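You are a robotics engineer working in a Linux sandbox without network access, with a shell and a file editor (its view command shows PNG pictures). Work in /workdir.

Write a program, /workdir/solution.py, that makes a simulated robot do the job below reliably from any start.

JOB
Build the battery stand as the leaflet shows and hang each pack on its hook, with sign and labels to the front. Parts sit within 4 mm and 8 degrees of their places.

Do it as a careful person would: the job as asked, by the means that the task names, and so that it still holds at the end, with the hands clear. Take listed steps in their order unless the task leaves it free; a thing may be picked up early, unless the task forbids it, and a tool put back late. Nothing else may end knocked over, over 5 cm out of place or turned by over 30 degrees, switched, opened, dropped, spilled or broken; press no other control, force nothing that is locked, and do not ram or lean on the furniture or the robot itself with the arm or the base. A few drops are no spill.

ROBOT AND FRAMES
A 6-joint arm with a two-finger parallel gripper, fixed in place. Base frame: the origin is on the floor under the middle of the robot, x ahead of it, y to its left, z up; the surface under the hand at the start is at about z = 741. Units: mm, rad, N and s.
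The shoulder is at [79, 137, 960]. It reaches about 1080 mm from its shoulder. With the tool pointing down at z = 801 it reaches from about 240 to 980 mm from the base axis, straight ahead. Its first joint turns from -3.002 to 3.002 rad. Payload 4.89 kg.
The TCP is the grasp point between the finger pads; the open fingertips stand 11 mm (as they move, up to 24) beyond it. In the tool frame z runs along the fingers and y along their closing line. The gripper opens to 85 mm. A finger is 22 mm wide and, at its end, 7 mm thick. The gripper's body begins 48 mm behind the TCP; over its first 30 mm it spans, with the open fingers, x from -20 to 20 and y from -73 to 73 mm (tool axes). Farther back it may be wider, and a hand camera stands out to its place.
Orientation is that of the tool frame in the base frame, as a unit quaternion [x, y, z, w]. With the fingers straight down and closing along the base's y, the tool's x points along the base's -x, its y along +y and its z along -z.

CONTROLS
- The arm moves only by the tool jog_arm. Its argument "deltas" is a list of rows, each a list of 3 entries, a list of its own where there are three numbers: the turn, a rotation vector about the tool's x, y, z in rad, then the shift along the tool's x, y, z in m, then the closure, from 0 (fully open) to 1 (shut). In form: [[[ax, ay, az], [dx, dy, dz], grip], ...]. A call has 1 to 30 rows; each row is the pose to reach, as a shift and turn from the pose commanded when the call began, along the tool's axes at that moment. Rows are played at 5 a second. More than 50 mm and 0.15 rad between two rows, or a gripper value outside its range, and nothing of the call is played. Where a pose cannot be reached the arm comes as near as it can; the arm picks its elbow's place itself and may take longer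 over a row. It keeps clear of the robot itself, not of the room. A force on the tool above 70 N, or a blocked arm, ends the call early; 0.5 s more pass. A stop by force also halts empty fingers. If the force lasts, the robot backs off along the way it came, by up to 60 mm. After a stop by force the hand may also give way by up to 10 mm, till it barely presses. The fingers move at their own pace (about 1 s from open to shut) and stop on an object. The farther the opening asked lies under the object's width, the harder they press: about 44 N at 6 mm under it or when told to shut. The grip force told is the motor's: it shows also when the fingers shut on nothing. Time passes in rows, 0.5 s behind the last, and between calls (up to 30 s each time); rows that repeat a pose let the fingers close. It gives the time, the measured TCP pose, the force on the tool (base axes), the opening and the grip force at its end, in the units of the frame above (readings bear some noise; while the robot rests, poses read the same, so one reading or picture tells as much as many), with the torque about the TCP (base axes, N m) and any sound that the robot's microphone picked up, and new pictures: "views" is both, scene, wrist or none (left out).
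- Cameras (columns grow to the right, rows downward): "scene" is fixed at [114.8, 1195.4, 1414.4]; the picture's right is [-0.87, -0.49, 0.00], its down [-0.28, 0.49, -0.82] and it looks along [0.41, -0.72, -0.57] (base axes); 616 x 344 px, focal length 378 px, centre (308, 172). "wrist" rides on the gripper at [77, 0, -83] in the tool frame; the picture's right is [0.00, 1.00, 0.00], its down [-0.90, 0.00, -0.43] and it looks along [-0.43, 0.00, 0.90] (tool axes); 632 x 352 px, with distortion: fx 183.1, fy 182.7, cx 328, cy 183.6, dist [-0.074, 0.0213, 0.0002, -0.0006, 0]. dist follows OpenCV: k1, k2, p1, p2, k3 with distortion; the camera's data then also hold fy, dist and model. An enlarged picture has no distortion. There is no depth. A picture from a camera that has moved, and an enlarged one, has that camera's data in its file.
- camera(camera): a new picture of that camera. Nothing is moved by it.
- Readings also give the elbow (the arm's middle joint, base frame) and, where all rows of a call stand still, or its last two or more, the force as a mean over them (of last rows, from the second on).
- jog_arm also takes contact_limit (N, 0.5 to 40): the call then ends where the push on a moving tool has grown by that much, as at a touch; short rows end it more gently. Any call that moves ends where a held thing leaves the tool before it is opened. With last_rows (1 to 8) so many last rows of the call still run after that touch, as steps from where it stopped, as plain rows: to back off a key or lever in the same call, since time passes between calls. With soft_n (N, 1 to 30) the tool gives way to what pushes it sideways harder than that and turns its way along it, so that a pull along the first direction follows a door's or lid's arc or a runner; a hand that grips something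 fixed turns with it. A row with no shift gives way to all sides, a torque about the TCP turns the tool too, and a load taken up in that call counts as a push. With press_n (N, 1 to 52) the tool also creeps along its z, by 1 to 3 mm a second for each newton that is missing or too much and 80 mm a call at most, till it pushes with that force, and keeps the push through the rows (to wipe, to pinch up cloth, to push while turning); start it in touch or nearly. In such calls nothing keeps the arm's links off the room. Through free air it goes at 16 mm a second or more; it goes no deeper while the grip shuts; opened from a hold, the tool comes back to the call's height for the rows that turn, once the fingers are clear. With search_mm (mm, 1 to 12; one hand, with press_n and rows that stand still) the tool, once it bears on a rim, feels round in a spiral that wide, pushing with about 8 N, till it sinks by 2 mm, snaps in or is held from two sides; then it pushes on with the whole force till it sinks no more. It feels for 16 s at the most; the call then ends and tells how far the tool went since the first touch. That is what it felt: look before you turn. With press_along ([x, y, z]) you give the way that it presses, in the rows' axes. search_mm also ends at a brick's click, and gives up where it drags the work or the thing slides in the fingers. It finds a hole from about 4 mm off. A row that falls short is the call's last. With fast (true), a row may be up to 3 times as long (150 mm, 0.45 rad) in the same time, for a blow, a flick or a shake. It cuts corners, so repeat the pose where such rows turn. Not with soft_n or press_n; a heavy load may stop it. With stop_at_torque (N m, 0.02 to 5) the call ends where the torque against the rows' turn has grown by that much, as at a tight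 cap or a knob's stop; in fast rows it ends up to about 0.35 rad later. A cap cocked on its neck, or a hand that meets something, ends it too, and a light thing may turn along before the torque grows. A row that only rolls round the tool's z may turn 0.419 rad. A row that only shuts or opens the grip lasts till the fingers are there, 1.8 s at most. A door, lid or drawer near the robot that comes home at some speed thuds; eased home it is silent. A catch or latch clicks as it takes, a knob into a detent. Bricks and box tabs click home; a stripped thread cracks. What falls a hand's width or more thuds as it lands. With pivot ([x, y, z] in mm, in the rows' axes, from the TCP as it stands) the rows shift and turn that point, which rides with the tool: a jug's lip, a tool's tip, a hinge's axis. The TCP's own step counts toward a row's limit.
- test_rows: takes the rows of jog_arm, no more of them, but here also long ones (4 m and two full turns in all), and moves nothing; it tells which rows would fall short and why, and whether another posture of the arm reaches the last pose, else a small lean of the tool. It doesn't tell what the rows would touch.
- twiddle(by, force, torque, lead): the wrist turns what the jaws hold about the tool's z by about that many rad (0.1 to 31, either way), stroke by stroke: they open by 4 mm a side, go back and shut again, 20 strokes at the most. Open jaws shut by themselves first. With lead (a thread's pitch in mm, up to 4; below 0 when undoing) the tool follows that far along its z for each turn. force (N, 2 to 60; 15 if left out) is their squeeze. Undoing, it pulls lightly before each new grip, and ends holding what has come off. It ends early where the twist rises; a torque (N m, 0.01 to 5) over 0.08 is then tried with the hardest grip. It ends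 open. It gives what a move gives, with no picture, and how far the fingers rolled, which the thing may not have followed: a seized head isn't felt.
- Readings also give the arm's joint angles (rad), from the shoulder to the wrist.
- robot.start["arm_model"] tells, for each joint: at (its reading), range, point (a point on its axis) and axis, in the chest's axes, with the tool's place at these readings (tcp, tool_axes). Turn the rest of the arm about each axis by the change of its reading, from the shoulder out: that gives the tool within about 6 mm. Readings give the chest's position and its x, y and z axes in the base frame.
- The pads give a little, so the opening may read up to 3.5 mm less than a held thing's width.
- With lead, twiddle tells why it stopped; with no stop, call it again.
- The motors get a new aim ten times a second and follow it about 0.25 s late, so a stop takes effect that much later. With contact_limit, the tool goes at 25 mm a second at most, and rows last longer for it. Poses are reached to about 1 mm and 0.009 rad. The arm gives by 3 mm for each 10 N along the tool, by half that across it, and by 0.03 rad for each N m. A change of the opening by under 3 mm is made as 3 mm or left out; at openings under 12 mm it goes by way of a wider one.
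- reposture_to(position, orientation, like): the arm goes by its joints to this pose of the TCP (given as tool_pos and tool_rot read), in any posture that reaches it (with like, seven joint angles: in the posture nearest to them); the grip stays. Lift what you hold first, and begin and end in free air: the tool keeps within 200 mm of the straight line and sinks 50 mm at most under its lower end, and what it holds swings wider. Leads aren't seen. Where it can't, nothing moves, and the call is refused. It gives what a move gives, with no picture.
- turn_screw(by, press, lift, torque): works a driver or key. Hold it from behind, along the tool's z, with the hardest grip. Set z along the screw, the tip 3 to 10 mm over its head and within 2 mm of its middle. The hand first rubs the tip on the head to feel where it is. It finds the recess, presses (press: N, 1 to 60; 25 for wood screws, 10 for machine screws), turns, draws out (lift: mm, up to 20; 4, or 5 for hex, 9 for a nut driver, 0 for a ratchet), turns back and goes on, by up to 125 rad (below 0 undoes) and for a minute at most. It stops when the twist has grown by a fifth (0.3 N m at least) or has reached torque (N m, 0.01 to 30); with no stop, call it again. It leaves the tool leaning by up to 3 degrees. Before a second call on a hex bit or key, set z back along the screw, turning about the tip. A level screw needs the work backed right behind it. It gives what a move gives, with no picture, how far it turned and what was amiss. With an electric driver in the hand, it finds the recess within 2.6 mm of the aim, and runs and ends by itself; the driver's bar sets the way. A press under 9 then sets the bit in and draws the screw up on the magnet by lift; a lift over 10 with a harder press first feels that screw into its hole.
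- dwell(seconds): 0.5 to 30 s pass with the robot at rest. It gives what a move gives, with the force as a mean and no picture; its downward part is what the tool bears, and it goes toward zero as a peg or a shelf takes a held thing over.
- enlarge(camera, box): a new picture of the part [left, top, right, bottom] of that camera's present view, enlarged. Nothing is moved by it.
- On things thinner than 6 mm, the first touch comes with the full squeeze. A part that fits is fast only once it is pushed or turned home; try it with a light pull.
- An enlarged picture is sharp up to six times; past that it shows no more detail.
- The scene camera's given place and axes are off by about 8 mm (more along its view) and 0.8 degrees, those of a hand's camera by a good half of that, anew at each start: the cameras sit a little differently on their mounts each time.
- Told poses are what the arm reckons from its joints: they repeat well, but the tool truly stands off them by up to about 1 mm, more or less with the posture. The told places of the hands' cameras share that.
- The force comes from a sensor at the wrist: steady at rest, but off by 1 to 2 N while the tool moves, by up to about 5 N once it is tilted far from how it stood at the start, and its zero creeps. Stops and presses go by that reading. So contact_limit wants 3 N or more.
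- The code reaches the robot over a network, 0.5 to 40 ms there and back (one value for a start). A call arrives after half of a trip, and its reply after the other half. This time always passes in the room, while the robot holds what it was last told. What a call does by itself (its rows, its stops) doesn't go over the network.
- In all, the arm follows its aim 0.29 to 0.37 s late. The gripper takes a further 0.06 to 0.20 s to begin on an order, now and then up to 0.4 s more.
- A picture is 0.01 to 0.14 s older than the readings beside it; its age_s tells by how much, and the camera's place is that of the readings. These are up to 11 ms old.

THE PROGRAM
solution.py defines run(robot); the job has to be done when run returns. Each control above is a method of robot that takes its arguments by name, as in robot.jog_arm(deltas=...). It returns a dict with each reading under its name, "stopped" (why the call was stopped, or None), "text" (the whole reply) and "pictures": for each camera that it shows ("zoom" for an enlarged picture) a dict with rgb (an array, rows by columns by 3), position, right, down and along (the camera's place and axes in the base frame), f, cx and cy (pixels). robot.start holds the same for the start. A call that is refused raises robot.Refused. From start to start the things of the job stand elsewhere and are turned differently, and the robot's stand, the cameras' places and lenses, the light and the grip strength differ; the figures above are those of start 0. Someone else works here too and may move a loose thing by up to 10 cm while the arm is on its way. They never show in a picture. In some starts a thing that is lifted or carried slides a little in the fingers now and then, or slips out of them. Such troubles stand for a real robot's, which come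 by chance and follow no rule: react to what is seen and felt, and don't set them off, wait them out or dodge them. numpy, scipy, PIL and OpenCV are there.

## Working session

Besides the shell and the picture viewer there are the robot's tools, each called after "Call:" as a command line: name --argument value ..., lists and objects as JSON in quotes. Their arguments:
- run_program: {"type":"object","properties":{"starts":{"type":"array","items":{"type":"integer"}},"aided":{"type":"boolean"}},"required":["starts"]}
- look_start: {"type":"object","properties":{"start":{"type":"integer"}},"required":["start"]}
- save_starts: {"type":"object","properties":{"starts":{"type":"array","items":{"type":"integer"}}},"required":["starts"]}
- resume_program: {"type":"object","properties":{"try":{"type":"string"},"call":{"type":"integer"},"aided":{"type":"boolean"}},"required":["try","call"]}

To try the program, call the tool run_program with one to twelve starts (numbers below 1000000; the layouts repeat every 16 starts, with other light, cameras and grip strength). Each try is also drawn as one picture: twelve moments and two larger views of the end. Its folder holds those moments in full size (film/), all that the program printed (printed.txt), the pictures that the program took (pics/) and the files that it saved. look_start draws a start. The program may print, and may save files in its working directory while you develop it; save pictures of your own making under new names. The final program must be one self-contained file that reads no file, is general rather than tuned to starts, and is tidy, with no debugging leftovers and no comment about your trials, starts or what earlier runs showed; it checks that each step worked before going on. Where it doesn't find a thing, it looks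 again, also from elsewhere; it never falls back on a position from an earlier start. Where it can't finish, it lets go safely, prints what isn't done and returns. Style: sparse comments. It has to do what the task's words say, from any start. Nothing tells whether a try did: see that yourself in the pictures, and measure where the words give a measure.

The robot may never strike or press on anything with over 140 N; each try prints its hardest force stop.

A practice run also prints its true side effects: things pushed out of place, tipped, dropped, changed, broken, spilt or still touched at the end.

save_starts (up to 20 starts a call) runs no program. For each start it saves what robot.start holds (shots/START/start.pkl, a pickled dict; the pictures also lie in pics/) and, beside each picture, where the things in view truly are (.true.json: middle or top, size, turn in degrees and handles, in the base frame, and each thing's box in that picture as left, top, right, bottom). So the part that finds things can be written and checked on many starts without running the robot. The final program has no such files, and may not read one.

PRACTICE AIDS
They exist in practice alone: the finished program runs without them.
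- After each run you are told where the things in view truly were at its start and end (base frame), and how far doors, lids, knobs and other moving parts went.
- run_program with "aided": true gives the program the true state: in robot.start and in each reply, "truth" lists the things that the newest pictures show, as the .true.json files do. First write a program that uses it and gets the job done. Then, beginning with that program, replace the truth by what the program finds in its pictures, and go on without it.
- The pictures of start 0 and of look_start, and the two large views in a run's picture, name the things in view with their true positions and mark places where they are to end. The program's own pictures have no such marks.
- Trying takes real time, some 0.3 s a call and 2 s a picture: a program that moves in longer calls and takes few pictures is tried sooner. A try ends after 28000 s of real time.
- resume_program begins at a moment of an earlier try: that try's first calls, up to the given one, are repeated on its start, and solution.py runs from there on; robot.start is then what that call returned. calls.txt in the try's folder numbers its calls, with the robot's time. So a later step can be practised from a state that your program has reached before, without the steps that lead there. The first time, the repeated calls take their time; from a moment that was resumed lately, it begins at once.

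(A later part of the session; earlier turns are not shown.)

Call:
run_program --starts '[57,281,232,280,208,243,214,213,205,206,215,202]' --aided true

```text
start 57: the program ran to its end; ended at 961 s after 664 calls; force stops 0; side effects: none; picture: runs/031_start57/film.png
truly, at the start (base frame, mm): stand foot middle [470.0, -357.0, 770.0], turned -122.0 degrees; forked post middle [788.0, -197.0, 836.0], turned -134.0 degrees; forked post middle [723.0, -264.0, 836.0], turned -134.0 degrees; cross bar middle [673.0, -152.0, 767.0], turned -134.0 degrees; header sign middle [715.0, -192.0, 786.0], turned -134.0 degrees; display hook middle [341.0, -505.0, 780.0], turned -136.0 degrees; battery pack middle [351.0, -620.0, 797.0], turned -136.0 degrees; display hook middle [288.0, -556.0, 780.0], turned -136.0 degrees; battery pack middle [299.0, -671.0, 797.0], turned -136.0 degrees; display hook middle [236.0, -607.0, 780.0], turned -136.0 degrees; battery pack middle [403.0, -569.0, 797.0], turned -136.0 degrees; hook and battery board middle [315.0, -584.0, 766.0], turned -136.0 degrees
truly, at the end (base frame, mm): stand foot middle [470.0, -357.0, 770.0], turned -122.0 degrees; forked post middle [444.0, -450.0, 840.0], turned -122.0 degrees; forked post middle [543.0, -292.0, 840.0], turned -122.0 degrees; cross bar middle [492.0, -370.0, 899.0], turned -122.0 degrees; header sign middle [491.0, -370.0, 938.0], turned -122.0 degrees; display hook middle [500.0, -311.0, 899.0], turned -122.0 degrees; battery pack middle [497.0, -308.0, 857.0], turned -122.0 degrees; display hook middle [471.0, -357.0, 899.0], turned -122.0 degrees; battery pack middle [467.0, -355.0, 857.0], turned -122.0 degrees; display hook middle [443.0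, -403.0, 899.0], turned -122.0 degrees; battery pack middle [439.0, -401.0, 857.0], turned -122.0 degrees; hook and battery board middle [315.0, -584.0, 766.0], turned -136.0 degrees

start 281: the program ran to its end; ended at 1558 s after 888 calls; force stops 0; side effects: none; picture: runs/031_start281/film.png
truly, at the start (base frame, mm): stand foot middle [470.0, -357.0, 770.0], turned -122.0 degrees; forked post middle [788.0, -197.0, 836.0], turned -134.0 degrees; forked post middle [723.0, -265.0, 836.0], turned -134.0 degrees; cross bar middle [673.0, -152.0, 767.0], turned -134.0 degrees; header sign middle [715.0, -192.0, 786.0], turned -134.0 degrees; display hook middle [340.0, -505.0, 780.0], turned -136.0 degrees; battery pack middle [351.0, -620.0, 797.0], turned -136.0 degrees; display hook middle [288.0, -556.0, 780.0], turned -136.0 degrees; battery pack middle [299.0, -671.0, 797.0], turned -136.0 degrees; display hook middle [236.0, -607.0, 780.0], turned -136.0 degrees; battery pack middle [403.0, -569.0, 797.0], turned -136.0 degrees; frame parts board middle [715.0, -192.0, 763.0], turned -134.0 degrees
truly, at the end (base frame, mm): stand foot middle [470.0, -356.0, 770.0], turned -122.0 degrees; forked post middle [443.0, -450.0, 840.0], turned -122.0 degrees; forked post middle [542.0, -291.0, 840.0], turned -122.0 degrees; cross bar middle [492.0, -370.0, 899.0], turned -122.0 degrees; header sign middle [491.0, -370.0, 938.0], turned -122.0 degrees; display hook middle [500.0, -311.0, 899.0], turned -122.0 degrees; battery pack middle [496.0, -309.0, 857.0], turned -122.0 degrees; display hook middle [471.0, -357.0, 899.0], turned -122.0 degrees; battery pack middle [468.0, -355.0, 857.0], turned -122.0 degrees; display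 hook middle [442.0, -403.0, 899.0], turned -122.0 degrees; battery pack middle [439.0, -400.0, 857.0], turned -122.0 degrees; hook and battery board middle [315.0, -583.0, 766.0], turned -136.0 degrees

start 232: the program ran to its end; ended at 1496 s after 908 calls; force stops 0; side effects: none; picture: runs/031_start232/film.png
truly, at the start (base frame, mm): stand foot middle [216.0, 609.0, 766.0], turned 51.0 degrees; forked post middle [61.0, 920.0, 832.0], turned -48.0 degrees; forked post middle [122.0, 850.0, 832.0], turned -48.0 degrees; cross bar middle [7.0, 810.0, 763.0], turned -48.0 degrees; header sign middle [50.0, 848.0, 782.0], turned -48.0 degrees; display hook middle [333.0, 478.0, 776.0], turned -53.0 degrees; battery pack middle [448.0, 473.0, 793.0], turned -53.0 degrees; display hook middle [376.0, 420.0, 776.0], turned -53.0 degrees; battery pack middle [491.0, 415.0, 793.0], turned -53.0 degrees; display hook middle [420.0, 362.0, 776.0], turned -53.0 degrees; battery pack middle [405.0, 531.0, 793.0], turned -53.0 degrees; hook and battery board middle [407.0, 443.0, 762.0], turned -53.0 degrees
truly, at the end (base frame, mm): stand foot middle [216.0, 609.0, 766.0], turned 51.0 degrees; forked post middle [137.0, 554.0, 835.0], turned -129.0 degrees; forked post middle [253.0, 698.0, 835.0], turned -129.0 degrees; cross bar middle [195.0, 625.0, 894.0], turned -129.0 degrees; header sign middle [196.0, 624.0, 933.0], turned 51.0 degrees; display hook middle [180.0, 567.0, 894.0], turned 51.0 degrees; battery pack middle [184.0, 565.0, 853.0], turned 51.0 degrees; display hook middle [214.0, 609.0, 894.0], turned 51.0 degrees; battery pack middle [218.0, 607.0, 853.0], turned 51.0 degrees; display hook middle [248.0, 652.0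, 894.0], turned 51.0 degrees; battery pack middle [252.0, 649.0, 853.0], turned 51.0 degrees; hook and battery board middle [407.0, 443.0, 762.0], turned -53.0 degrees

start 280: the program ran to its end; ended at 1012 s after 660 calls; force stops 0; side effects: none; picture: runs/031_start280/film.png
truly, at the start (base frame, mm): stand foot middle [216.0, 609.0, 766.0], turned 51.0 degrees; forked post middle [61.0, 920.0, 832.0], turned -48.0 degrees; forked post middle [122.0, 850.0, 832.0], turned -48.0 degrees; cross bar middle [7.0, 810.0, 763.0], turned -48.0 degrees; header sign middle [50.0, 848.0, 782.0], turned -48.0 degrees; display hook middle [333.0, 478.0, 776.0], turned -53.0 degrees; battery pack middle [448.0, 473.0, 793.0], turned -53.0 degrees; display hook middle [376.0, 420.0, 776.0], turned -53.0 degrees; battery pack middle [491.0, 415.0, 793.0], turned -53.0 degrees; display hook middle [420.0, 362.0, 776.0], turned -53.0 degrees; battery pack middle [405.0, 531.0, 793.0], turned -53.0 degrees
truly, at the end (base frame, mm): stand foot middle [216.0, 609.0, 766.0], turned 51.0 degrees; forked post middle [136.0, 553.0, 835.0], turned -129.0 degrees; forked post middle [253.0, 698.0, 835.0], turned -129.0 degrees; cross bar middle [196.0, 625.0, 894.0], turned -129.0 degrees; header sign middle [197.0, 624.0, 933.0], turned 51.0 degrees; display hook middle [181.0, 568.0, 894.0], turned 51.0 degrees; battery pack middle [185.0, 566.0, 853.0], turned 52.0 degrees; display hook middle [215.0, 610.0, 894.0], turned 51.0 degrees; battery pack middle [219.0, 607.0, 853.0], turned 52.0 degrees; display hook middle [249.0, 652.0, 894.0], turned 51.0 degrees; battery pack middle [251.0, 650.0, 853.0], turned 51.0 degrees; hook and battery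 board middle [407.0, 442.0, 762.0], turned -53.0 degrees

start 208: the program ran to its end; ended at 1083 s after 702 calls; force stops 0; side effects: none; picture: runs/031_start208/film.png
truly, at the start (base frame, mm): stand foot middle [438.0, 508.0, 764.0], turned 0.0 degrees; forked post middle [547.0, 773.0, 831.0], turned -91.0 degrees; forked post middle [545.0, 679.0, 831.0], turned -91.0 degrees; cross bar middle [431.0, 728.0, 761.0], turned -91.0 degrees; header sign middle [489.0, 727.0, 780.0], turned -91.0 degrees; display hook middle [485.0, 250.0, 774.0], turned -86.0 degrees; battery pack middle [581.0, 183.0, 792.0], turned -86.0 degrees; display hook middle [491.0, 177.0, 774.0], turned -86.0 degrees; battery pack middle [587.0, 110.0, 792.0], turned -86.0 degrees; display hook middle [496.0, 103.0, 774.0], turned -86.0 degrees; battery pack middle [576.0, 257.0, 792.0], turned -86.0 degrees
truly, at the end (base frame, mm): stand foot middle [438.0, 508.0, 764.0], turned 0.0 degrees; forked post middle [344.0, 536.0, 835.0], turned 180.0 degrees; forked post middle [533.0, 535.0, 835.0], turned 180.0 degrees; cross bar middle [439.0, 535.0, 894.0], turned 180.0 degrees; header sign middle [439.0, 533.0, 934.0], turned 0.0 degrees; display hook middle [383.0, 510.0, 894.0], turned 0.0 degrees; battery pack middle [384.0, 505.0, 852.0], turned 1.0 degrees; display hook middle [438.0, 510.0, 894.0], turned 0.0 degrees; battery pack middle [438.0, 505.0, 852.0], turned -1.0 degrees; display hook middle [493.0, 509.0, 894.0], turned 0.0 degrees; battery pack middle [493.0, 505.0, 852.0], turned -1.0 degrees; hook and battery board middle [529.0, 180.0, 760.0], turned -86.0 degrees

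start 243: the program ran to its end; ended at 1123 s after 690 calls; force stops 0; side effects: none; picture: runs/031_start243/film.png
truly, at the start (base frame, mm): stand foot middle [565.0, 221.0, 754.0], turned 129.0 degrees; forked post middle [432.0, 561.0, 822.0], turned -47.0 degrees; forked post middle [498.0, 490.0, 822.0], turned -47.0 degrees; cross bar middle [379.0, 446.0, 751.0], turned -47.0 degrees; header sign middle [423.0, 486.0, 771.0], turned -47.0 degrees; display hook middle [731.0, 104.0, 765.0], turned -47.0 degrees; battery pack middle [850.0, 112.0, 782.0], turned -47.0 degrees; display hook middle [782.0, 49.0, 765.0], turned -47.0 degrees; battery pack middle [901.0, 57.0, 782.0], turned -47.0 degrees; display hook middle [833.0, -6.0, 765.0], turned -47.0 degrees; battery pack middle [799.0, 167.0, 782.0], turned -47.0 degrees
truly, at the end (base frame, mm): stand foot middle [565.0, 221.0, 754.0], turned 129.0 degrees; forked post middle [604.0, 128.0, 826.0], turned -51.0 degrees; forked post middle [482.0, 277.0, 826.0], turned -51.0 degrees; cross bar middle [543.0, 204.0, 887.0], turned -51.0 degrees; header sign middle [545.0, 203.0, 928.0], turned 129.0 degrees; display hook middle [599.0, 176.0, 887.0], turned 129.0 degrees; battery pack middle [602.0, 178.0, 845.0], turned 129.0 degrees; display hook middle [563.0, 220.0, 887.0], turned 129.0 degrees; battery pack middle [567.0, 222.0, 845.0], turned 130.0 degrees; display hook middle [528.0, 263.0, 887.0], turned 129.0 degrees; battery pack middle [531.0, 264.0, 844.0], turned 130.0 degrees; frame parts board middle [423.0, 486.0, 748.0], turned -47.0 degrees

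start 214: the program ran to its end; ended at 1042 s after 682 calls; force stops 0; side effects: none; picture: runs/031_start214/film.png
truly, at the start (base frame, mm): stand foot middle [663.0, 211.0, 766.0], turned 23.0 degrees; forked post middle [792.0, 540.0, 835.0], turned -86.0 degrees; forked post middle [798.0, 443.0, 835.0], turned -86.0 degrees; cross bar middle [677.0, 484.0, 763.0], turned -86.0 degrees; header sign middle [737.0, 488.0, 783.0], turned -86.0 degrees; display hook middle [669.0, 6.0, 776.0], turned -94.0 degrees; battery pack middle [757.0, -76.0, 794.0], turned -94.0 degrees; display hook middle [664.0, -70.0, 776.0], turned -94.0 degrees; battery pack middle [752.0, -152.0, 794.0], turned -94.0 degrees; display hook middle [658.0, -146.0, 776.0], turned -94.0 degrees; battery pack middle [762.0, 0.0, 794.0], turned -94.0 degrees; hook and battery board middle [704.0, -73.0, 762.0], turned -94.0 degrees
truly, at the end (base frame, mm): stand foot middle [663.0, 211.0, 766.0], turned 23.0 degrees; forked post middle [562.0, 199.0, 839.0], turned -157.0 degrees; forked post middle [742.0, 274.0, 839.0], turned -157.0 degrees; cross bar middle [653.0, 236.0, 900.0], turned 23.0 degrees; header sign middle [653.0, 235.0, 941.0], turned 23.0 degrees; display hook middle [610.0, 190.0, 900.0], turned 23.0 degrees; battery pack middle [612.0, 187.0, 857.0], turned 23.0 degrees; display hook middle [663.0, 213.0, 900.0], turned 23.0 degrees; battery pack middle [665.0, 208.0, 857.0], turned 22.0 degrees; display hook middle [715.0, 234.0, 900.0], turned 23.0 degrees; battery pack middle [717.0, 230.0, 857.0], turned 22.0 degrees; hook and battery board middle [703.0, -73.0, 762.0], turned -94.0 degrees

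start 213: the program ran to its end; ended at 1105 s after 699 calls; force stops 0; side effects: none; picture: runs/031_start213/film.png
truly, at the start (base frame, mm): stand foot middle [528.0, 340.0, 756.0], turned 80.0 degrees; forked post middle [581.0, 674.0, 823.0], turned -86.0 degrees; forked post middle [587.0, 580.0, 823.0], turned -86.0 degrees; cross bar middle [469.0, 620.0, 753.0], turned -86.0 degrees; header sign middle [527.0, 624.0, 772.0], turned -86.0 degrees; display hook middle [500.0, 131.0, 766.0], turned -89.0 degrees; battery pack middle [593.0, 60.0, 783.0], turned -89.0 degrees; display hook middle [502.0, 58.0, 766.0], turned -89.0 degrees; battery pack middle [595.0, -14.0, 783.0], turned -89.0 degrees; display hook middle [504.0, -16.0, 766.0], turned -89.0 degrees; battery pack middle [591.0, 134.0, 783.0], turned -89.0 degrees; hook and battery board middle [541.0, 59.0, 752.0], turned -89.0 degrees
truly, at the end (base frame, mm): stand foot middle [528.0, 340.0, 756.0], turned 80.0 degrees; forked post middle [486.0, 252.0, 827.0], turned -100.0 degrees; forked post middle [517.0, 438.0, 827.0], turned -100.0 degrees; cross bar middle [502.0, 345.0, 886.0], turned -100.0 degrees; header sign middle [504.0, 345.0, 926.0], turned 80.0 degrees; display hook middle [518.0, 287.0, 886.0], turned 80.0 degrees; battery pack middle [522.0, 286.0, 844.0], turned 81.0 degrees; display hook middle [527.0, 341.0, 886.0], turned 80.0 degrees; battery pack middle [531.0, 340.0, 844.0], turned 80.0 degrees; display hook middle [536.0, 394.0, 886.0], turned 80.0 degrees; battery pack middle [540.0, 393.0, 844.0], turned 80.0 degrees; hook and battery board middle [541.0, 59.0, 752.0], turned -89.0 degrees

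start 205: the program ran to its end; ended at 1282 s after 759 calls; force stops 0; side effects: none; picture: runs/031_start205/film.png
truly, at the start (base frame, mm): stand foot middle [617.0, 316.0, 754.0], turned 176.0 degrees; forked post middle [702.0, 611.0, 820.0], turned -106.0 degrees; forked post middle [675.0, 520.0, 820.0], turned -106.0 degrees; cross bar middle [592.0, 558.0, 751.0], turned 69.0 degrees; header sign middle [634.0, 581.0, 770.0], turned -106.0 degrees; display hook middle [544.0, 112.0, 764.0], turned -99.0 degrees; battery pack middle [622.0, 26.0, 781.0], turned -99.0 degrees; display hook middle [533.0, 40.0, 764.0], turned -99.0 degrees; battery pack middle [611.0, -47.0, 781.0], turned -99.0 degrees; display hook middle [521.0, -32.0, 764.0], turned -99.0 degrees; battery pack middle [634.0, 98.0, 781.0], turned -99.0 degrees; frame parts board middle [634.0, 581.0, 747.0], turned -106.0 degrees
truly, at the end (base frame, mm): stand foot middle [617.0, 316.0, 754.0], turned 176.0 degrees; forked post middle [709.0, 283.0, 824.0], turned 176.0 degrees; forked post middle [521.0, 296.0, 824.0], turned 176.0 degrees; cross bar middle [616.0, 290.0, 883.0], turned -4.0 degrees; header sign middle [615.0, 292.0, 923.0], turned 176.0 degrees; display hook middle [672.0, 311.0, 884.0], turned 176.0 degrees; battery pack middle [673.0, 316.0, 842.0], turned 176.0 degrees; display hook middle [618.0, 315.0, 884.0], turned 176.0 degrees; battery pack middle [619.0, 319.0, 842.0], turned 176.0 degrees; display hook middle [564.0, 319.0, 884.0], turned 176.0 degrees; battery pack middle [564.0, 322.0, 842.0], turned 176.0 degrees

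start 206: the program ran to its end; ended at 1438 s after 849 calls; force stops 0; side effects: none; picture: runs/031_start206/film.png
truly, at the start (base frame, mm): stand foot middle [553.0, 426.0, 766.0], turned 26.0 degrees; forked post middle [577.0, 785.0, 832.0], turned -87.0 degrees; forked post middle [582.0, 692.0, 832.0], turned -87.0 degrees; cross bar middle [466.0, 732.0, 763.0], turned -87.0 degrees; header sign middle [524.0, 735.0, 782.0], turned -87.0 degrees; display hook middle [514.0, 251.0, 776.0], turned -87.0 degrees; battery pack middle [608.0, 184.0, 793.0], turned -87.0 degrees; display hook middle [518.0, 178.0, 776.0], turned -87.0 degrees; battery pack middle [612.0, 111.0, 793.0], turned -87.0 degrees; display hook middle [522.0, 105.0, 776.0], turned -87.0 degrees; battery pack middle [604.0, 257.0, 793.0], turned -87.0 degrees; hook and battery board middle [557.0, 181.0, 762.0], turned -87.0 degrees
truly, at the end (base frame, mm): stand foot middle [553.0, 426.0, 766.0], turned 26.0 degrees; forked post middle [457.0, 410.0, 836.0], turned -154.0 degrees; forked post middle [625.0, 491.0, 836.0], turned -154.0 degrees; cross bar middle [542.0, 450.0, 895.0], turned -154.0 degrees; header sign middle [541.0, 448.0, 934.0], turned 26.0 degrees; display hook middle [505.0, 404.0, 895.0], turned 26.0 degrees; battery pack middle [506.0, 401.0, 853.0], turned 25.0 degrees; display hook middle [553.0, 428.0, 895.0], turned 26.0 degrees; battery pack middle [555.0, 424.0, 853.0], turned 25.0 degrees; display hook middle [602.0, 451.0, 895.0], turned 26.0 degrees; battery pack middle [604.0, 448.0, 853.0], turned 25.0 degrees; hook and battery board middle [556.0, 181.0, 762.0], turned -87.0 degrees

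start 215: the program ran to its end; ended at 1200 s after 719 calls; force stops 0; side effects: none; picture: runs/031_start215/film.png
truly, at the start (base frame, mm): stand foot middle [603.0, 443.0, 754.0], turned 20.0 degrees; forked post middle [669.0, 737.0, 819.0], turned -87.0 degrees; forked post middle [674.0, 645.0, 819.0], turned -87.0 degrees; cross bar middle [559.0, 685.0, 750.0], turned -87.0 degrees; header sign middle [616.0, 688.0, 769.0], turned -87.0 degrees; display hook middle [586.0, 200.0, 764.0], turned -88.0 degrees; battery pack middle [678.0, 132.0, 781.0], turned -88.0 degrees; display hook middle [589.0, 128.0, 764.0], turned -88.0 degrees; battery pack middle [681.0, 59.0, 781.0], turned -88.0 degrees; display hook middle [592.0, 56.0, 764.0], turned -88.0 degrees; battery pack middle [675.0, 204.0, 781.0], turned -88.0 degrees; hook and battery board middle [627.0, 130.0, 750.0], turned -88.0 degrees
truly, at the end (base frame, mm): stand foot middle [603.0, 443.0, 754.0], turned 20.0 degrees; forked post middle [506.0, 437.0, 823.0], turned -160.0 degrees; forked post middle [681.0, 499.0, 823.0], turned -160.0 degrees; cross bar middle [594.0, 467.0, 881.0], turned -160.0 degrees; header sign middle [595.0, 466.0, 921.0], turned 20.0 degrees; display hook middle [552.0, 426.0, 882.0], turned 20.0 degrees; battery pack middle [553.0, 422.0, 840.0], turned 20.0 degrees; display hook middle [603.0, 444.0, 882.0], turned 20.0 degrees; battery pack middle [604.0, 440.0, 840.0], turned 19.0 degrees; display hook middle [653.0, 462.0, 882.0], turned 20.0 degrees; battery pack middle [654.0, 458.0, 840.0], turned 20.0 degrees; hook and battery board middle [626.0, 130.0, 750.0], turned -87.0 degrees

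start 202: the program ran to its end; ended at 1929 s after 1046 calls; force stops 0; side effects: none; picture: runs/031_start202/film.png
truly, at the start (base frame, mm): stand foot middle [483.0, 360.0, 773.0], turned -41.0 degrees; forked post middle [542.0, 703.0, 840.0], turned -94.0 degrees; forked post middle [536.0, 608.0, 840.0], turned -94.0 degrees; cross bar middle [423.0, 663.0, 769.0], turned -94.0 degrees; header sign middle [482.0, 660.0, 789.0], turned -94.0 degrees; display hook middle [489.0, 167.0, 783.0], turned -92.0 degrees; battery pack middle [579.0, 90.0, 800.0], turned -92.0 degrees; display hook middle [487.0, 93.0, 783.0], turned -92.0 degrees; battery pack middle [577.0, 16.0, 800.0], turned -92.0 degrees; display hook middle [485.0, 18.0, 783.0], turned -92.0 degrees; battery pack middle [581.0, 165.0, 800.0], turned -92.0 degrees
truly, at the end (base frame, mm): stand foot middle [483.0, 360.0, 773.0], turned -41.0 degrees; forked post middle [573.0, 319.0, 844.0], turned 139.0 degrees; forked post middle [429.0, 444.0, 844.0], turned -41.0 degrees; cross bar middle [501.0, 381.0, 904.0], turned 139.0 degrees; header sign middle [500.0, 379.0, 944.0], turned -41.0 degrees; display hook middle [442.0, 398.0, 904.0], turned -41.0 degrees; battery pack middle [439.0, 394.0, 862.0], turned -40.0 degrees; display hook middle [484.0, 362.0, 904.0], turned -41.0 degrees; battery pack middle [481.0, 359.0, 862.0], turned -41.0 degrees; display hook middle [525.0, 326.0, 904.0], turned -41.0 degrees; battery pack middle [523.0, 322.0, 862.0], turned -41.0 degrees; hook and battery board middle [526.0, 93.0, 769.0], turned -92.0 degrees
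```

```bash
cd /workdir; for d in runs/031_*; do echo $d $(grep -c SHORT $d/printed.txt) $(grep -c Looking $d/printed.txt) $(grep -c EXAMINE $d/printed.txt) $(grep -h -E 'Trying' $d/printed.txt | grep -v slipped | sort | uniq -c | tr '\n' ' ') "$(grep -E 'Stopped|The stand is|CRASH' $d/printed.txt | cut -c1-20)"; done; cat src/*.py > solution.py; rm -rf keep/src031; cp -r src keep/src031; python -c "import solution"; grep -n -i -E 'open\(|pickle|truth|trial|debug' solution.py; awk 'length>120' solution.py; wc -l solution.py; ls start0 start0/pics
```

```text
runs/031_start202 0 0 12 1 Trying again: the fingers missed the blue pack. The stand is built a
runs/031_start205 0 0 4 The stand is built a
runs/031_start206 0 0 4 The stand is built a
runs/031_start208 0 0 2 The stand is built a
runs/031_start213 0 0 2 The stand is built a
runs/031_start214 0 0 2 The stand is built a
runs/031_start215 0 0 4 The stand is built a
runs/031_start232 0 0 5 1 Trying again: the post won't go into its place. The stand is built a
runs/031_start243 0 0 3 The stand is built a
runs/031_start280 0 0 2 The stand is built a
runs/031_start281 0 0 7 The stand is built a
runs/031_start57 0 0 2 The stand is built a
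1872 solution.py
start0:
pics

start0/pics:
000_scene.json
000_scene.png
000_wrist.json
000_wrist.png
```

View /workdir/runs/031_start202/film.png

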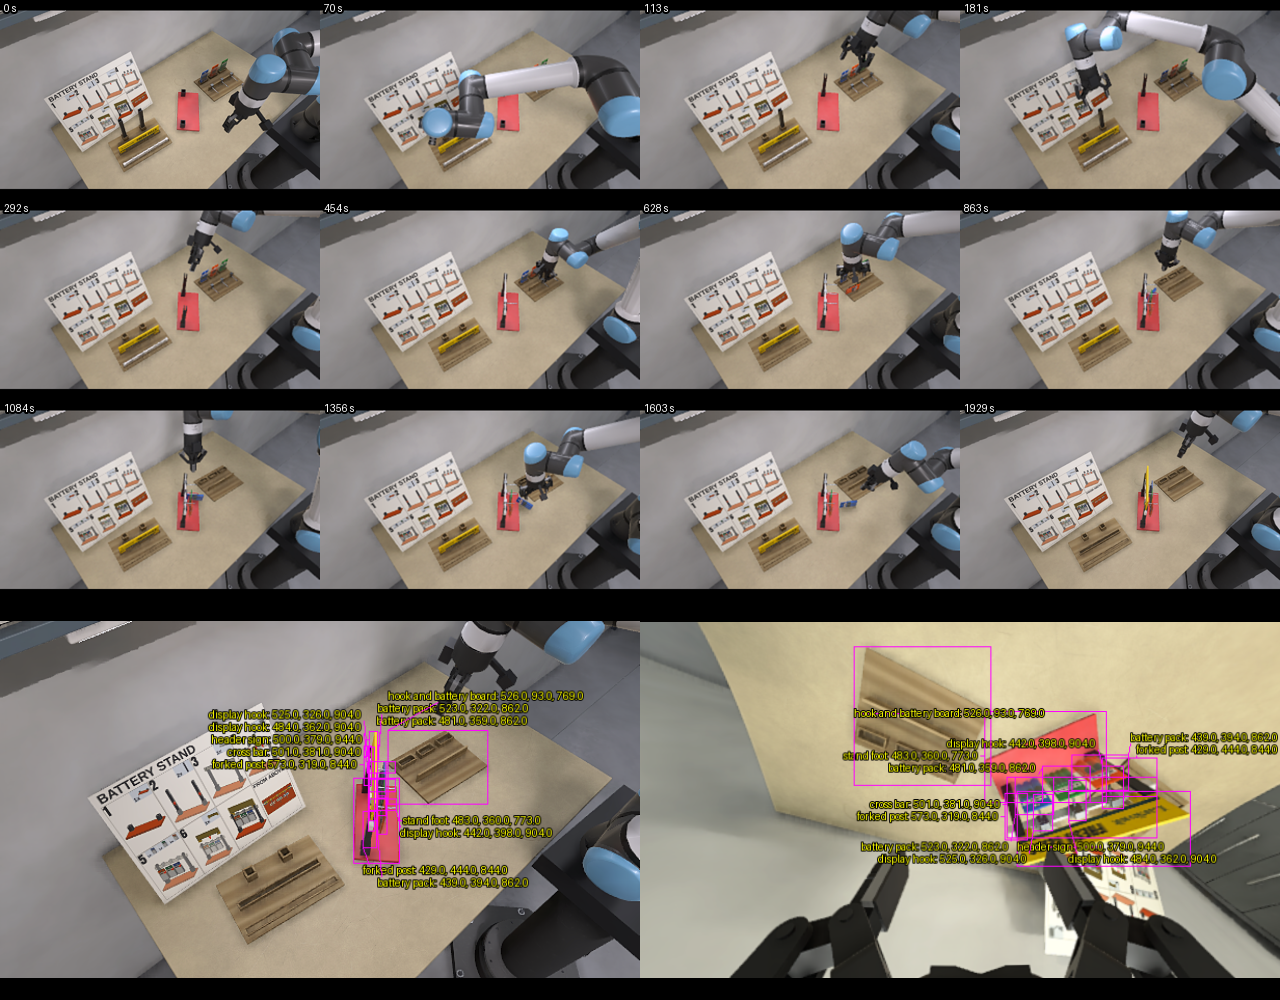

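Call:
run_program --starts '[1000,1001,1002,1003,1004,1005,1006,1007,1008,1009,1010,1011]'

```text
start 1000: the program ran to its end; ended at 765 s after 552 calls; force stops 0; side effects: none; picture: runs/032_start1000/film.png
truly, at the start (base frame, mm): stand foot middle [216.0, 609.0, 766.0], turned 51.0 degrees; forked post middle [60.0, 920.0, 832.0], turned -48.0 degrees; forked post middle [122.0, 850.0, 832.0], turned -48.0 degrees; cross bar middle [6.0, 810.0, 763.0], turned -48.0 degrees; header sign middle [50.0, 848.0, 782.0], turned -48.0 degrees; display hook middle [333.0, 478.0, 776.0], turned -53.0 degrees; battery pack middle [448.0, 473.0, 793.0], turned -53.0 degrees; display hook middle [376.0, 420.0, 776.0], turned -53.0 degrees; battery pack middle [491.0, 415.0, 793.0], turned -53.0 degrees; display hook middle [420.0, 362.0, 776.0], turned -53.0 degrees; battery pack middle [404.0, 531.0, 793.0], turned -53.0 degrees; hook and battery board middle [407.0, 443.0, 762.0], turned -53.0 degrees
truly, at the end (base frame, mm): stand foot middle [216.0, 609.0, 766.0], turned 51.0 degrees; forked post middle [136.0, 554.0, 835.0], turned -129.0 degrees; forked post middle [253.0, 698.0, 835.0], turned -129.0 degrees; cross bar middle [195.0, 625.0, 894.0], turned -129.0 degrees; header sign middle [197.0, 625.0, 933.0], turned 51.0 degrees; display hook middle [181.0, 568.0, 894.0], turned 51.0 degrees; battery pack middle [185.0, 566.0, 853.0], turned 52.0 degrees; display hook middle [215.0, 610.0, 894.0], turned 51.0 degrees; battery pack middle [218.0, 608.0, 853.0], turned 51.0 degrees; display hook middle [249.0, 653.0, 894.0], turned 51.0 degrees; battery pack middle [253.0, 651.0, 853.0], turned 51.0 degrees; hook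 and battery board middle [407.0, 443.0, 762.0], turned -53.0 degrees
The stand is built and the packs hang on their hooks.

start 1001: the program ran to its end; ended at 763 s after 572 calls; force stops 0; side effects: none; picture: runs/032_start1001/film.png
truly, at the start (base frame, mm): stand foot middle [470.0, -357.0, 770.0], turned -122.0 degrees; forked post middle [788.0, -197.0, 836.0], turned -134.0 degrees; forked post middle [723.0, -264.0, 836.0], turned -134.0 degrees; cross bar middle [673.0, -152.0, 767.0], turned -134.0 degrees; header sign middle [715.0, -192.0, 786.0], turned -134.0 degrees; display hook middle [341.0, -505.0, 780.0], turned -136.0 degrees; battery pack middle [351.0, -620.0, 797.0], turned -136.0 degrees; display hook middle [288.0, -556.0, 780.0], turned -136.0 degrees; battery pack middle [299.0, -671.0, 797.0], turned -136.0 degrees; display hook middle [236.0, -607.0, 780.0], turned -136.0 degrees; battery pack middle [403.0, -569.0, 797.0], turned -136.0 degrees; frame parts board middle [715.0, -192.0, 763.0], turned -134.0 degrees
truly, at the end (base frame, mm): stand foot middle [470.0, -357.0, 770.0], turned -122.0 degrees; forked post middle [443.0, -451.0, 840.0], turned -122.0 degrees; forked post middle [542.0, -292.0, 840.0], turned -122.0 degrees; cross bar middle [492.0, -370.0, 898.0], turned -122.0 degrees; header sign middle [491.0, -370.0, 938.0], turned -122.0 degrees; display hook middle [500.0, -311.0, 899.0], turned -122.0 degrees; battery pack middle [497.0, -309.0, 857.0], turned -122.0 degrees; display hook middle [472.0, -357.0, 899.0], turned -122.0 degrees; battery pack middle [469.0, -354.0, 857.0], turned -122.0 degrees; display hook middle [443.0, -403.0, 899.0], turned -122.0 degrees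; battery pack middle [440.0, -400.0, 857.0], turned -122.0 degrees; frame parts board middle [715.0, -192.0, 763.0], turned -134.0 degrees
The stand is built and the packs hang on their hooks.

start 1002: the program ran to its end; ended at 745 s after 546 calls; force stops 0; side effects: none; picture: runs/032_start1002/film.png
truly, at the start (base frame, mm): stand foot middle [483.0, 360.0, 773.0], turned -41.0 degrees; forked post middle [542.0, 703.0, 840.0], turned -94.0 degrees; forked post middle [536.0, 608.0, 840.0], turned -94.0 degrees; cross bar middle [423.0, 663.0, 769.0], turned -94.0 degrees; header sign middle [482.0, 659.0, 789.0], turned -94.0 degrees; display hook middle [489.0, 167.0, 783.0], turned -92.0 degrees; battery pack middle [579.0, 90.0, 800.0], turned -92.0 degrees; display hook middle [487.0, 93.0, 783.0], turned -92.0 degrees; battery pack middle [577.0, 16.0, 800.0], turned -92.0 degrees; display hook middle [485.0, 18.0, 783.0], turned -92.0 degrees; battery pack middle [581.0, 164.0, 800.0], turned -92.0 degrees
truly, at the end (base frame, mm): stand foot middle [484.0, 360.0, 773.0], turned -41.0 degrees; forked post middle [574.0, 318.0, 844.0], turned 139.0 degrees; forked post middle [430.0, 443.0, 844.0], turned -41.0 degrees; cross bar middle [501.0, 380.0, 904.0], turned 139.0 degrees; header sign middle [500.0, 379.0, 944.0], turned -41.0 degrees; display hook middle [442.0, 398.0, 904.0], turned -41.0 degrees; battery pack middle [440.0, 395.0, 862.0], turned -41.0 degrees; display hook middle [484.0, 361.0, 904.0], turned -41.0 degrees; battery pack middle [481.0, 358.0, 862.0], turned -41.0 degrees; display hook middle [526.0, 325.0, 904.0], turned -41.0 degrees; battery pack middle [523.0, 321.0, 862.0], turned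 -41.0 degrees; hook and battery board middle [527.0, 91.0, 769.0], turned -91.0 degrees
The stand is built and the packs hang on their hooks.

start 1003: the program ran to its end; ended at 836 s after 598 calls; force stops 0; side effects: none; picture: runs/032_start1003/film.png
truly, at the start (base frame, mm): stand foot middle [582.0, 237.0, 760.0], turned 33.0 degrees; forked post middle [765.0, 566.0, 826.0], turned -96.0 degrees; forked post middle [755.0, 473.0, 826.0], turned -96.0 degrees; cross bar middle [631.0, 513.0, 757.0], turned 85.0 degrees; header sign middle [704.0, 525.0, 776.0], turned -96.0 degrees; display hook middle [619.0, 52.0, 770.0], turned -101.0 degrees; battery pack middle [693.0, -37.0, 787.0], turned -101.0 degrees; display hook middle [605.0, -19.0, 770.0], turned -101.0 degrees; battery pack middle [678.0, -108.0, 787.0], turned -101.0 degrees; display hook middle [591.0, -91.0, 770.0], turned -101.0 degrees; battery pack middle [707.0, 34.0, 787.0], turned -101.0 degrees; hook and battery board middle [642.0, -27.0, 757.0], turned -101.0 degrees
truly, at the end (base frame, mm): stand foot middle [582.0, 237.0, 760.0], turned 33.0 degrees; forked post middle [490.0, 208.0, 830.0], turned -147.0 degrees; forked post middle [645.0, 311.0, 830.0], turned -147.0 degrees; cross bar middle [568.0, 259.0, 888.0], turned 33.0 degrees; header sign middle [568.0, 258.0, 928.0], turned 33.0 degrees; display hook middle [536.0, 208.0, 889.0], turned 33.0 degrees; battery pack middle [538.0, 204.0, 847.0], turned 33.0 degrees; display hook middle [582.0, 238.0, 889.0], turned 33.0 degrees; battery pack middle [583.0, 235.0, 847.0], turned 33.0 degrees; display hook middle [626.0, 268.0, 889.0], turned 33.0 degrees; battery pack middle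 [628.0, 264.0, 847.0], turned 33.0 degrees; hook and battery board middle [644.0, -27.0, 757.0], turned -101.0 degrees
The stand is built and the packs hang on their hooks.

start 1004: the program ran to its end; ended at 1279 s after 761 calls; force stops 0; side effects: none; picture: runs/032_start1004/film.png
truly, at the start (base frame, mm): stand foot middle [543.0, 322.0, 761.0], turned 83.0 degrees; forked post middle [655.0, 648.0, 832.0], turned -91.0 degrees; forked post middle [653.0, 548.0, 832.0], turned -91.0 degrees; cross bar middle [532.0, 600.0, 758.0], turned -91.0 degrees; header sign middle [594.0, 599.0, 778.0], turned -91.0 degrees; display hook middle [546.0, 89.0, 772.0], turned -87.0 degrees; battery pack middle [647.0, 17.0, 790.0], turned -87.0 degrees; display hook middle [551.0, 11.0, 772.0], turned -87.0 degrees; battery pack middle [652.0, -61.0, 790.0], turned -87.0 degrees; display hook middle [556.0, -67.0, 772.0], turned -87.0 degrees; battery pack middle [642.0, 95.0, 790.0], turned -87.0 degrees; frame parts board middle [594.0, 599.0, 754.0], turned -91.0 degrees
truly, at the end (base frame, mm): stand foot middle [543.0, 322.0, 761.0], turned 83.0 degrees; forked post middle [502.0, 227.0, 836.0], turned -97.0 degrees; forked post middle [526.0, 425.0, 836.0], turned -97.0 degrees; cross bar middle [515.0, 326.0, 899.0], turned -97.0 degrees; header sign middle [516.0, 325.0, 941.0], turned 83.0 degrees; display hook middle [534.0, 265.0, 899.0], turned 83.0 degrees; battery pack middle [539.0, 265.0, 855.0], turned 83.0 degrees; display hook middle [541.0, 323.0, 899.0], turned 83.0 degrees; battery pack middle [545.0, 322.0, 855.0], turned 83.0 degrees; display hook middle [548.0, 380.0, 899.0], turned 83.0 degrees; battery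 pack middle [552.0, 380.0, 855.0], turned 83.0 degrees; hook and battery board middle [592.0, 14.0, 757.0], turned -86.0 degrees
Trying again: the hook slipped out of the fingers.
Trying again: the hook slipped out of the fingers.
Trying again: the hook slipped out of the fingers.
The stand is built and the packs hang on their hooks.

start 1005: the program ran to its end; ended at 1506 s after 877 calls; force stops 0; side effects: none; picture: runs/032_start1005/film.png
truly, at the start (base frame, mm): stand foot middle [617.0, 316.0, 754.0], turned 176.0 degrees; forked post middle [702.0, 611.0, 820.0], turned -106.0 degrees; forked post middle [675.0, 520.0, 820.0], turned -106.0 degrees; cross bar middle [592.0, 558.0, 751.0], turned 69.0 degrees; header sign middle [634.0, 581.0, 770.0], turned -106.0 degrees; display hook middle [544.0, 112.0, 764.0], turned -99.0 degrees; battery pack middle [622.0, 26.0, 781.0], turned -99.0 degrees; display hook middle [533.0, 40.0, 764.0], turned -99.0 degrees; battery pack middle [611.0, -47.0, 781.0], turned -99.0 degrees; display hook middle [521.0, -32.0, 764.0], turned -99.0 degrees; battery pack middle [634.0, 98.0, 781.0], turned -99.0 degrees; hook and battery board middle [571.0, 34.0, 750.0], turned -99.0 degrees
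truly, at the end (base frame, mm): stand foot middle [617.0, 316.0, 754.0], turned 176.0 degrees; forked post middle [709.0, 283.0, 824.0], turned 176.0 degrees; forked post middle [521.0, 296.0, 824.0], turned 176.0 degrees; cross bar middle [614.0, 290.0, 883.0], turned -4.0 degrees; header sign middle [615.0, 292.0, 923.0], turned 176.0 degrees; display hook middle [670.0, 311.0, 884.0], turned 176.0 degrees; battery pack middle [670.0, 316.0, 842.0], turned 176.0 degrees; display hook middle [615.0, 315.0, 884.0], turned 176.0 degrees; battery pack middle [616.0, 319.0, 842.0], turned 176.0 degrees; display hook middle [561.0, 319.0, 884.0], turned 176.0 degrees; battery pack middle [561.0, 323.0, 842.0], turned 176.0 degrees
Trying again: the hook slipped out of the fingers.
Trying again: the orange pack slipped out of the fingers.
Trying again: the orange pack slipped out of the fingers.
Trying again: the sign slipped out of the fingers.
The stand is built and the packs hang on their hooks.

start 1006: the program ran to its end; ended at 911 s after 608 calls; force stops 0; side effects: none; picture: runs/032_start1006/film.png
truly, at the start (base frame, mm): stand foot middle [553.0, 426.0, 766.0], turned 26.0 degrees; forked post middle [577.0, 785.0, 832.0], turned -87.0 degrees; forked post middle [582.0, 692.0, 832.0], turned -87.0 degrees; cross bar middle [466.0, 732.0, 763.0], turned -87.0 degrees; header sign middle [524.0, 735.0, 782.0], turned -87.0 degrees; display hook middle [514.0, 251.0, 776.0], turned -87.0 degrees; battery pack middle [608.0, 184.0, 793.0], turned -87.0 degrees; display hook middle [518.0, 178.0, 776.0], turned -87.0 degrees; battery pack middle [612.0, 111.0, 793.0], turned -87.0 degrees; display hook middle [522.0, 105.0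, 776.0], turned -87.0 degrees; battery pack middle [604.0, 257.0, 793.0], turned -87.0 degrees
truly, at the end (base frame, mm): stand foot middle [553.0, 426.0, 766.0], turned 26.0 degrees; forked post middle [457.0, 410.0, 836.0], turned -154.0 degrees; forked post middle [626.0, 491.0, 836.0], turned -154.0 degrees; cross bar middle [542.0, 450.0, 895.0], turned -154.0 degrees; header sign middle [543.0, 449.0, 934.0], turned 26.0 degrees; display hook middle [504.0, 404.0, 895.0], turned 26.0 degrees; battery pack middle [507.0, 401.0, 853.0], turned 26.0 degrees; display hook middle [554.0, 428.0, 895.0], turned 26.0 degrees; battery pack middle [555.0, 425.0, 853.0], turned 26.0 degrees; display hook middle [601.0, 451.0, 895.0], turned 26.0 degrees; battery pack middle [604.0, 447.0, 853.0], turned 26.0 degrees; hook and battery board middle [557.0, 181.0, 762.0], turned -87.0 degrees
The stand is built and the packs hang on their hooks.

start 1007: the program ran to its end; ended at 826 s after 565 calls; force stops 0; side effects: none; picture: runs/032_start1007/film.png
truly, at the start (base frame, mm): stand foot middle [436.0, 507.0, 765.0], turned 167.0 degrees; forked post middle [545.0, 809.0, 834.0], turned -84.0 degrees; forked post middle [555.0, 712.0, 834.0], turned -84.0 degrees; cross bar middle [432.0, 748.0, 761.0], turned -84.0 degrees; header sign middle [492.0, 755.0, 781.0], turned -84.0 degrees; display hook middle [509.0, 276.0, 775.0], turned -92.0 degrees; battery pack middle [600.0, 197.0, 793.0], turned -92.0 degrees; display hook middle [507.0, 200.0, 775.0], turned -92.0 degrees; battery pack middle [598.0, 121.0, 793.0], turned -92.0 degrees; display hook middle [504.0, 124.0, 775.0], turned -92.0 degrees; battery pack middle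 [603.0, 273.0, 793.0], turned -92.0 degrees; hook and battery board middle [547.0, 199.0, 761.0], turned -92.0 degrees
truly, at the end (base frame, mm): stand foot middle [436.0, 507.0, 765.0], turned 167.0 degrees; forked post middle [525.0, 457.0, 838.0], turned 167.0 degrees; forked post middle [335.0, 502.0, 838.0], turned 167.0 degrees; cross bar middle [430.0, 481.0, 899.0], turned 167.0 degrees; header sign middle [431.0, 482.0, 940.0], turned 167.0 degrees; display hook middle [491.0, 493.0, 899.0], turned 167.0 degrees; battery pack middle [493.0, 497.0, 856.0], turned 167.0 degrees; display hook middle [436.0, 506.0, 899.0], turned 167.0 degrees; battery pack middle [438.0, 510.0, 856.0], turned 167.0 degrees; display hook middle [381.0, 519.0, 899.0], turned 167.0 degrees; battery pack middle [383.0, 522.0, 856.0], turned 167.0 degrees; hook and battery board middle [546.0, 199.0, 761.0], turned -92.0 degrees
The stand is built and the packs hang on their hooks.

start 1008: the program ran to its end; ended at 783 s after 555 calls; force stops 0; side effects: none; picture: runs/032_start1008/film.png
truly, at the start (base frame, mm): stand foot middle [438.0, 508.0, 764.0], turned 0.0 degrees; forked post middle [547.0, 773.0, 831.0], turned -91.0 degrees; forked post middle [545.0, 679.0, 831.0], turned -91.0 degrees; cross bar middle [431.0, 728.0, 761.0], turned -91.0 degrees; header sign middle [489.0, 727.0, 780.0], turned -91.0 degrees; display hook middle [485.0, 250.0, 774.0], turned -86.0 degrees; battery pack middle [581.0, 183.0, 792.0], turned -86.0 degrees; display hook middle [491.0, 177.0, 774.0], turned -86.0 degrees; battery pack middle [587.0, 110.0, 792.0], turned -86.0 degrees; display hook middle [496.0, 103.0, 774.0], turned -86.0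 degrees; battery pack middle [576.0, 257.0, 792.0], turned -86.0 degrees; hook and battery board middle [529.0, 180.0, 760.0], turned -86.0 degrees
truly, at the end (base frame, mm): stand foot middle [438.0, 508.0, 764.0], turned 0.0 degrees; forked post middle [344.0, 537.0, 834.0], turned 180.0 degrees; forked post middle [533.0, 536.0, 834.0], turned 180.0 degrees; cross bar middle [439.0, 536.0, 894.0], turned 180.0 degrees; header sign middle [439.0, 536.0, 934.0], turned 0.0 degrees; display hook middle [384.0, 512.0, 895.0], turned 0.0 degrees; battery pack middle [384.0, 508.0, 853.0], turned 0.0 degrees; display hook middle [439.0, 511.0, 895.0], turned 0.0 degrees; battery pack middle [439.0, 507.0, 853.0], turned 0.0 degrees; display hook middle [493.0, 511.0, 895.0], turned 0.0 degrees; battery pack middle [492.0, 507.0, 853.0], turned -1.0 degrees; hook and battery board middle [529.0, 180.0, 760.0], turned -86.0 degrees
The stand is built and the packs hang on their hooks.

start 1009: the program ran to its end; ended at 800 s after 577 calls; force stops 0; side effects: none; picture: runs/032_start1009/film.png
truly, at the start (base frame, mm): stand foot middle [496.0, 434.0, 760.0], turned -50.0 degrees; forked post middle [671.0, 748.0, 828.0], turned -101.0 degrees; forked post middle [652.0, 652.0, 828.0], turned -101.0 degrees; cross bar middle [545.0, 723.0, 756.0], turned -101.0 degrees; header sign middle [604.0, 711.0, 776.0], turned -101.0 degrees; display hook middle [540.0, 246.0, 770.0], turned -94.0 degrees; battery pack middle [629.0, 165.0, 788.0], turned -94.0 degrees; display hook middle [535.0, 170.0, 770.0], turned -94.0 degrees; battery pack middle [624.0, 89.0, 788.0], turned -94.0 degrees; display hook middle [530.0, 94.0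, 770.0], turned -94.0 degrees; battery pack middle [633.0, 240.0, 788.0], turned -94.0 degrees; hook and battery board middle [575.0, 168.0, 756.0], turned -94.0 degrees
truly, at the end (base frame, mm): stand foot middle [496.0, 434.0, 760.0], turned -50.0 degrees; forked post middle [580.0, 377.0, 832.0], turned -50.0 degrees; forked post middle [456.0, 527.0, 832.0], turned -50.0 degrees; cross bar middle [517.0, 451.0, 894.0], turned -50.0 degrees; header sign middle [516.0, 451.0, 935.0], turned -50.0 degrees; display hook middle [461.0, 478.0, 894.0], turned -50.0 degrees; battery pack middle [458.0, 475.0, 851.0], turned -50.0 degrees; display hook middle [497.0, 434.0, 894.0], turned -50.0 degrees; battery pack middle [493.0, 432.0, 851.0], turned -51.0 degrees; display hook middle [533.0, 391.0, 894.0], turned -50.0 degrees; battery pack middle [530.0, 389.0, 851.0], turned -51.0 degrees; hook and battery board middle [575.0, 168.0, 756.0], turned -93.0 degrees
The stand is built and the packs hang on their hooks.

start 1010: the program ran to its end; ended at 1338 s after 800 calls; force stops 0; side effects: none; picture: runs/032_start1010/film.png
truly, at the start (base frame, mm): stand foot middle [546.0, 248.0, 756.0], turned 132.0 degrees; forked post middle [690.0, 582.0, 826.0], turned -98.0 degrees; forked post middle [677.0, 484.0, 826.0], turned -98.0 degrees; cross bar middle [588.0, 397.0, 745.0], turned 175.0 degrees; header sign middle [625.0, 541.0, 773.0], turned -98.0 degrees; display hook middle [534.0, 35.0, 767.0], turned -88.0 degrees; battery pack middle [630.0, -39.0, 785.0], turned -88.0 degrees; display hook middle [536.0, -42.0, 767.0], turned -88.0 degrees; battery pack middle [632.0, -116.0, 785.0], turned -88.0 degrees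; display hook middle [538.0, -118.0, 767.0], turned -88.0 degrees; battery pack middle [628.0, 38.0, 785.0], turned -88.0 degrees
truly, at the end (base frame, mm): stand foot middle [546.0, 248.0, 756.0], turned 132.0 degrees; forked post middle [591.0, 156.0, 830.0], turned 132.0 degrees; forked post middle [459.0, 302.0, 830.0], turned -48.0 degrees; cross bar middle [526.0, 229.0, 892.0], turned 132.0 degrees; header sign middle [526.0, 231.0, 933.0], turned 132.0 degrees; display hook middle [583.0, 204.0, 892.0], turned 132.0 degrees; battery pack middle [586.0, 207.0, 848.0], turned 132.0 degrees; display hook middle [545.0, 247.0, 892.0], turned 132.0 degrees; battery pack middle [549.0, 250.0, 848.0], turned 132.0 degrees; display hook middle [507.0, 289.0, 892.0], turned 132.0 degrees; battery pack middle [510.0, 292.0, 848.0], turned 132.0 degrees
Trying again: the post slipped out of the fingers.
Trying again: the orange pack slipped out of the fingers.
Trying again: the orange pack slipped out of the fingers.
The stand is built and the packs hang on their hooks.

start 1011: the program ran to its end; ended at 873 s after 565 calls; force stops 0; side effects: none; picture: runs/032_start1011/film.png
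truly, at the start (base frame, mm): stand foot middle [565.0, 221.0, 754.0], turned 129.0 degrees; forked post middle [433.0, 560.0, 822.0], turned -47.0 degrees; forked post middle [498.0, 490.0, 822.0], turned -47.0 degrees; cross bar middle [379.0, 445.0, 751.0], turned -47.0 degrees; header sign middle [423.0, 486.0, 771.0], turned -47.0 degrees; display hook middle [731.0, 103.0, 765.0], turned -47.0 degrees; battery pack middle [850.0, 112.0, 782.0], turned -47.0 degrees; display hook middle [782.0, 49.0, 765.0], turned -47.0 degrees; battery pack middle [901.0, 57.0, 782.0], turned -47.0 degrees; display hook middle [833.0, -6.0, 765.0], turned -47.0 degrees; battery pack middle [799.0, 167.0, 782.0], turned -47.0 degrees; frame parts board middle [423.0, 486.0, 748.0], turned -47.0 degrees
truly, at the end (base frame, mm): stand foot middle [565.0, 221.0, 754.0], turned 129.0 degrees; forked post middle [604.0, 128.0, 826.0], turned -51.0 degrees; forked post middle [482.0, 277.0, 826.0], turned -51.0 degrees; cross bar middle [543.0, 204.0, 887.0], turned -51.0 degrees; header sign middle [544.0, 204.0, 928.0], turned 129.0 degrees; display hook middle [599.0, 176.0, 887.0], turned 129.0 degrees; battery pack middle [603.0, 179.0, 844.0], turned 130.0 degrees; display hook middle [563.0, 220.0, 887.0], turned 129.0 degrees; battery pack middle [567.0, 223.0, 844.0], turned 130.0 degrees; display hook middle [528.0, 263.0, 887.0], turned 129.0 degrees; battery pack middle [531.0, 265.0, 845.0], turned 130.0 degrees; hook and battery board middle [810.0, 74.0, 751.0], turned -47.0 degrees
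The stand is built and the packs hang on their hooks.
```

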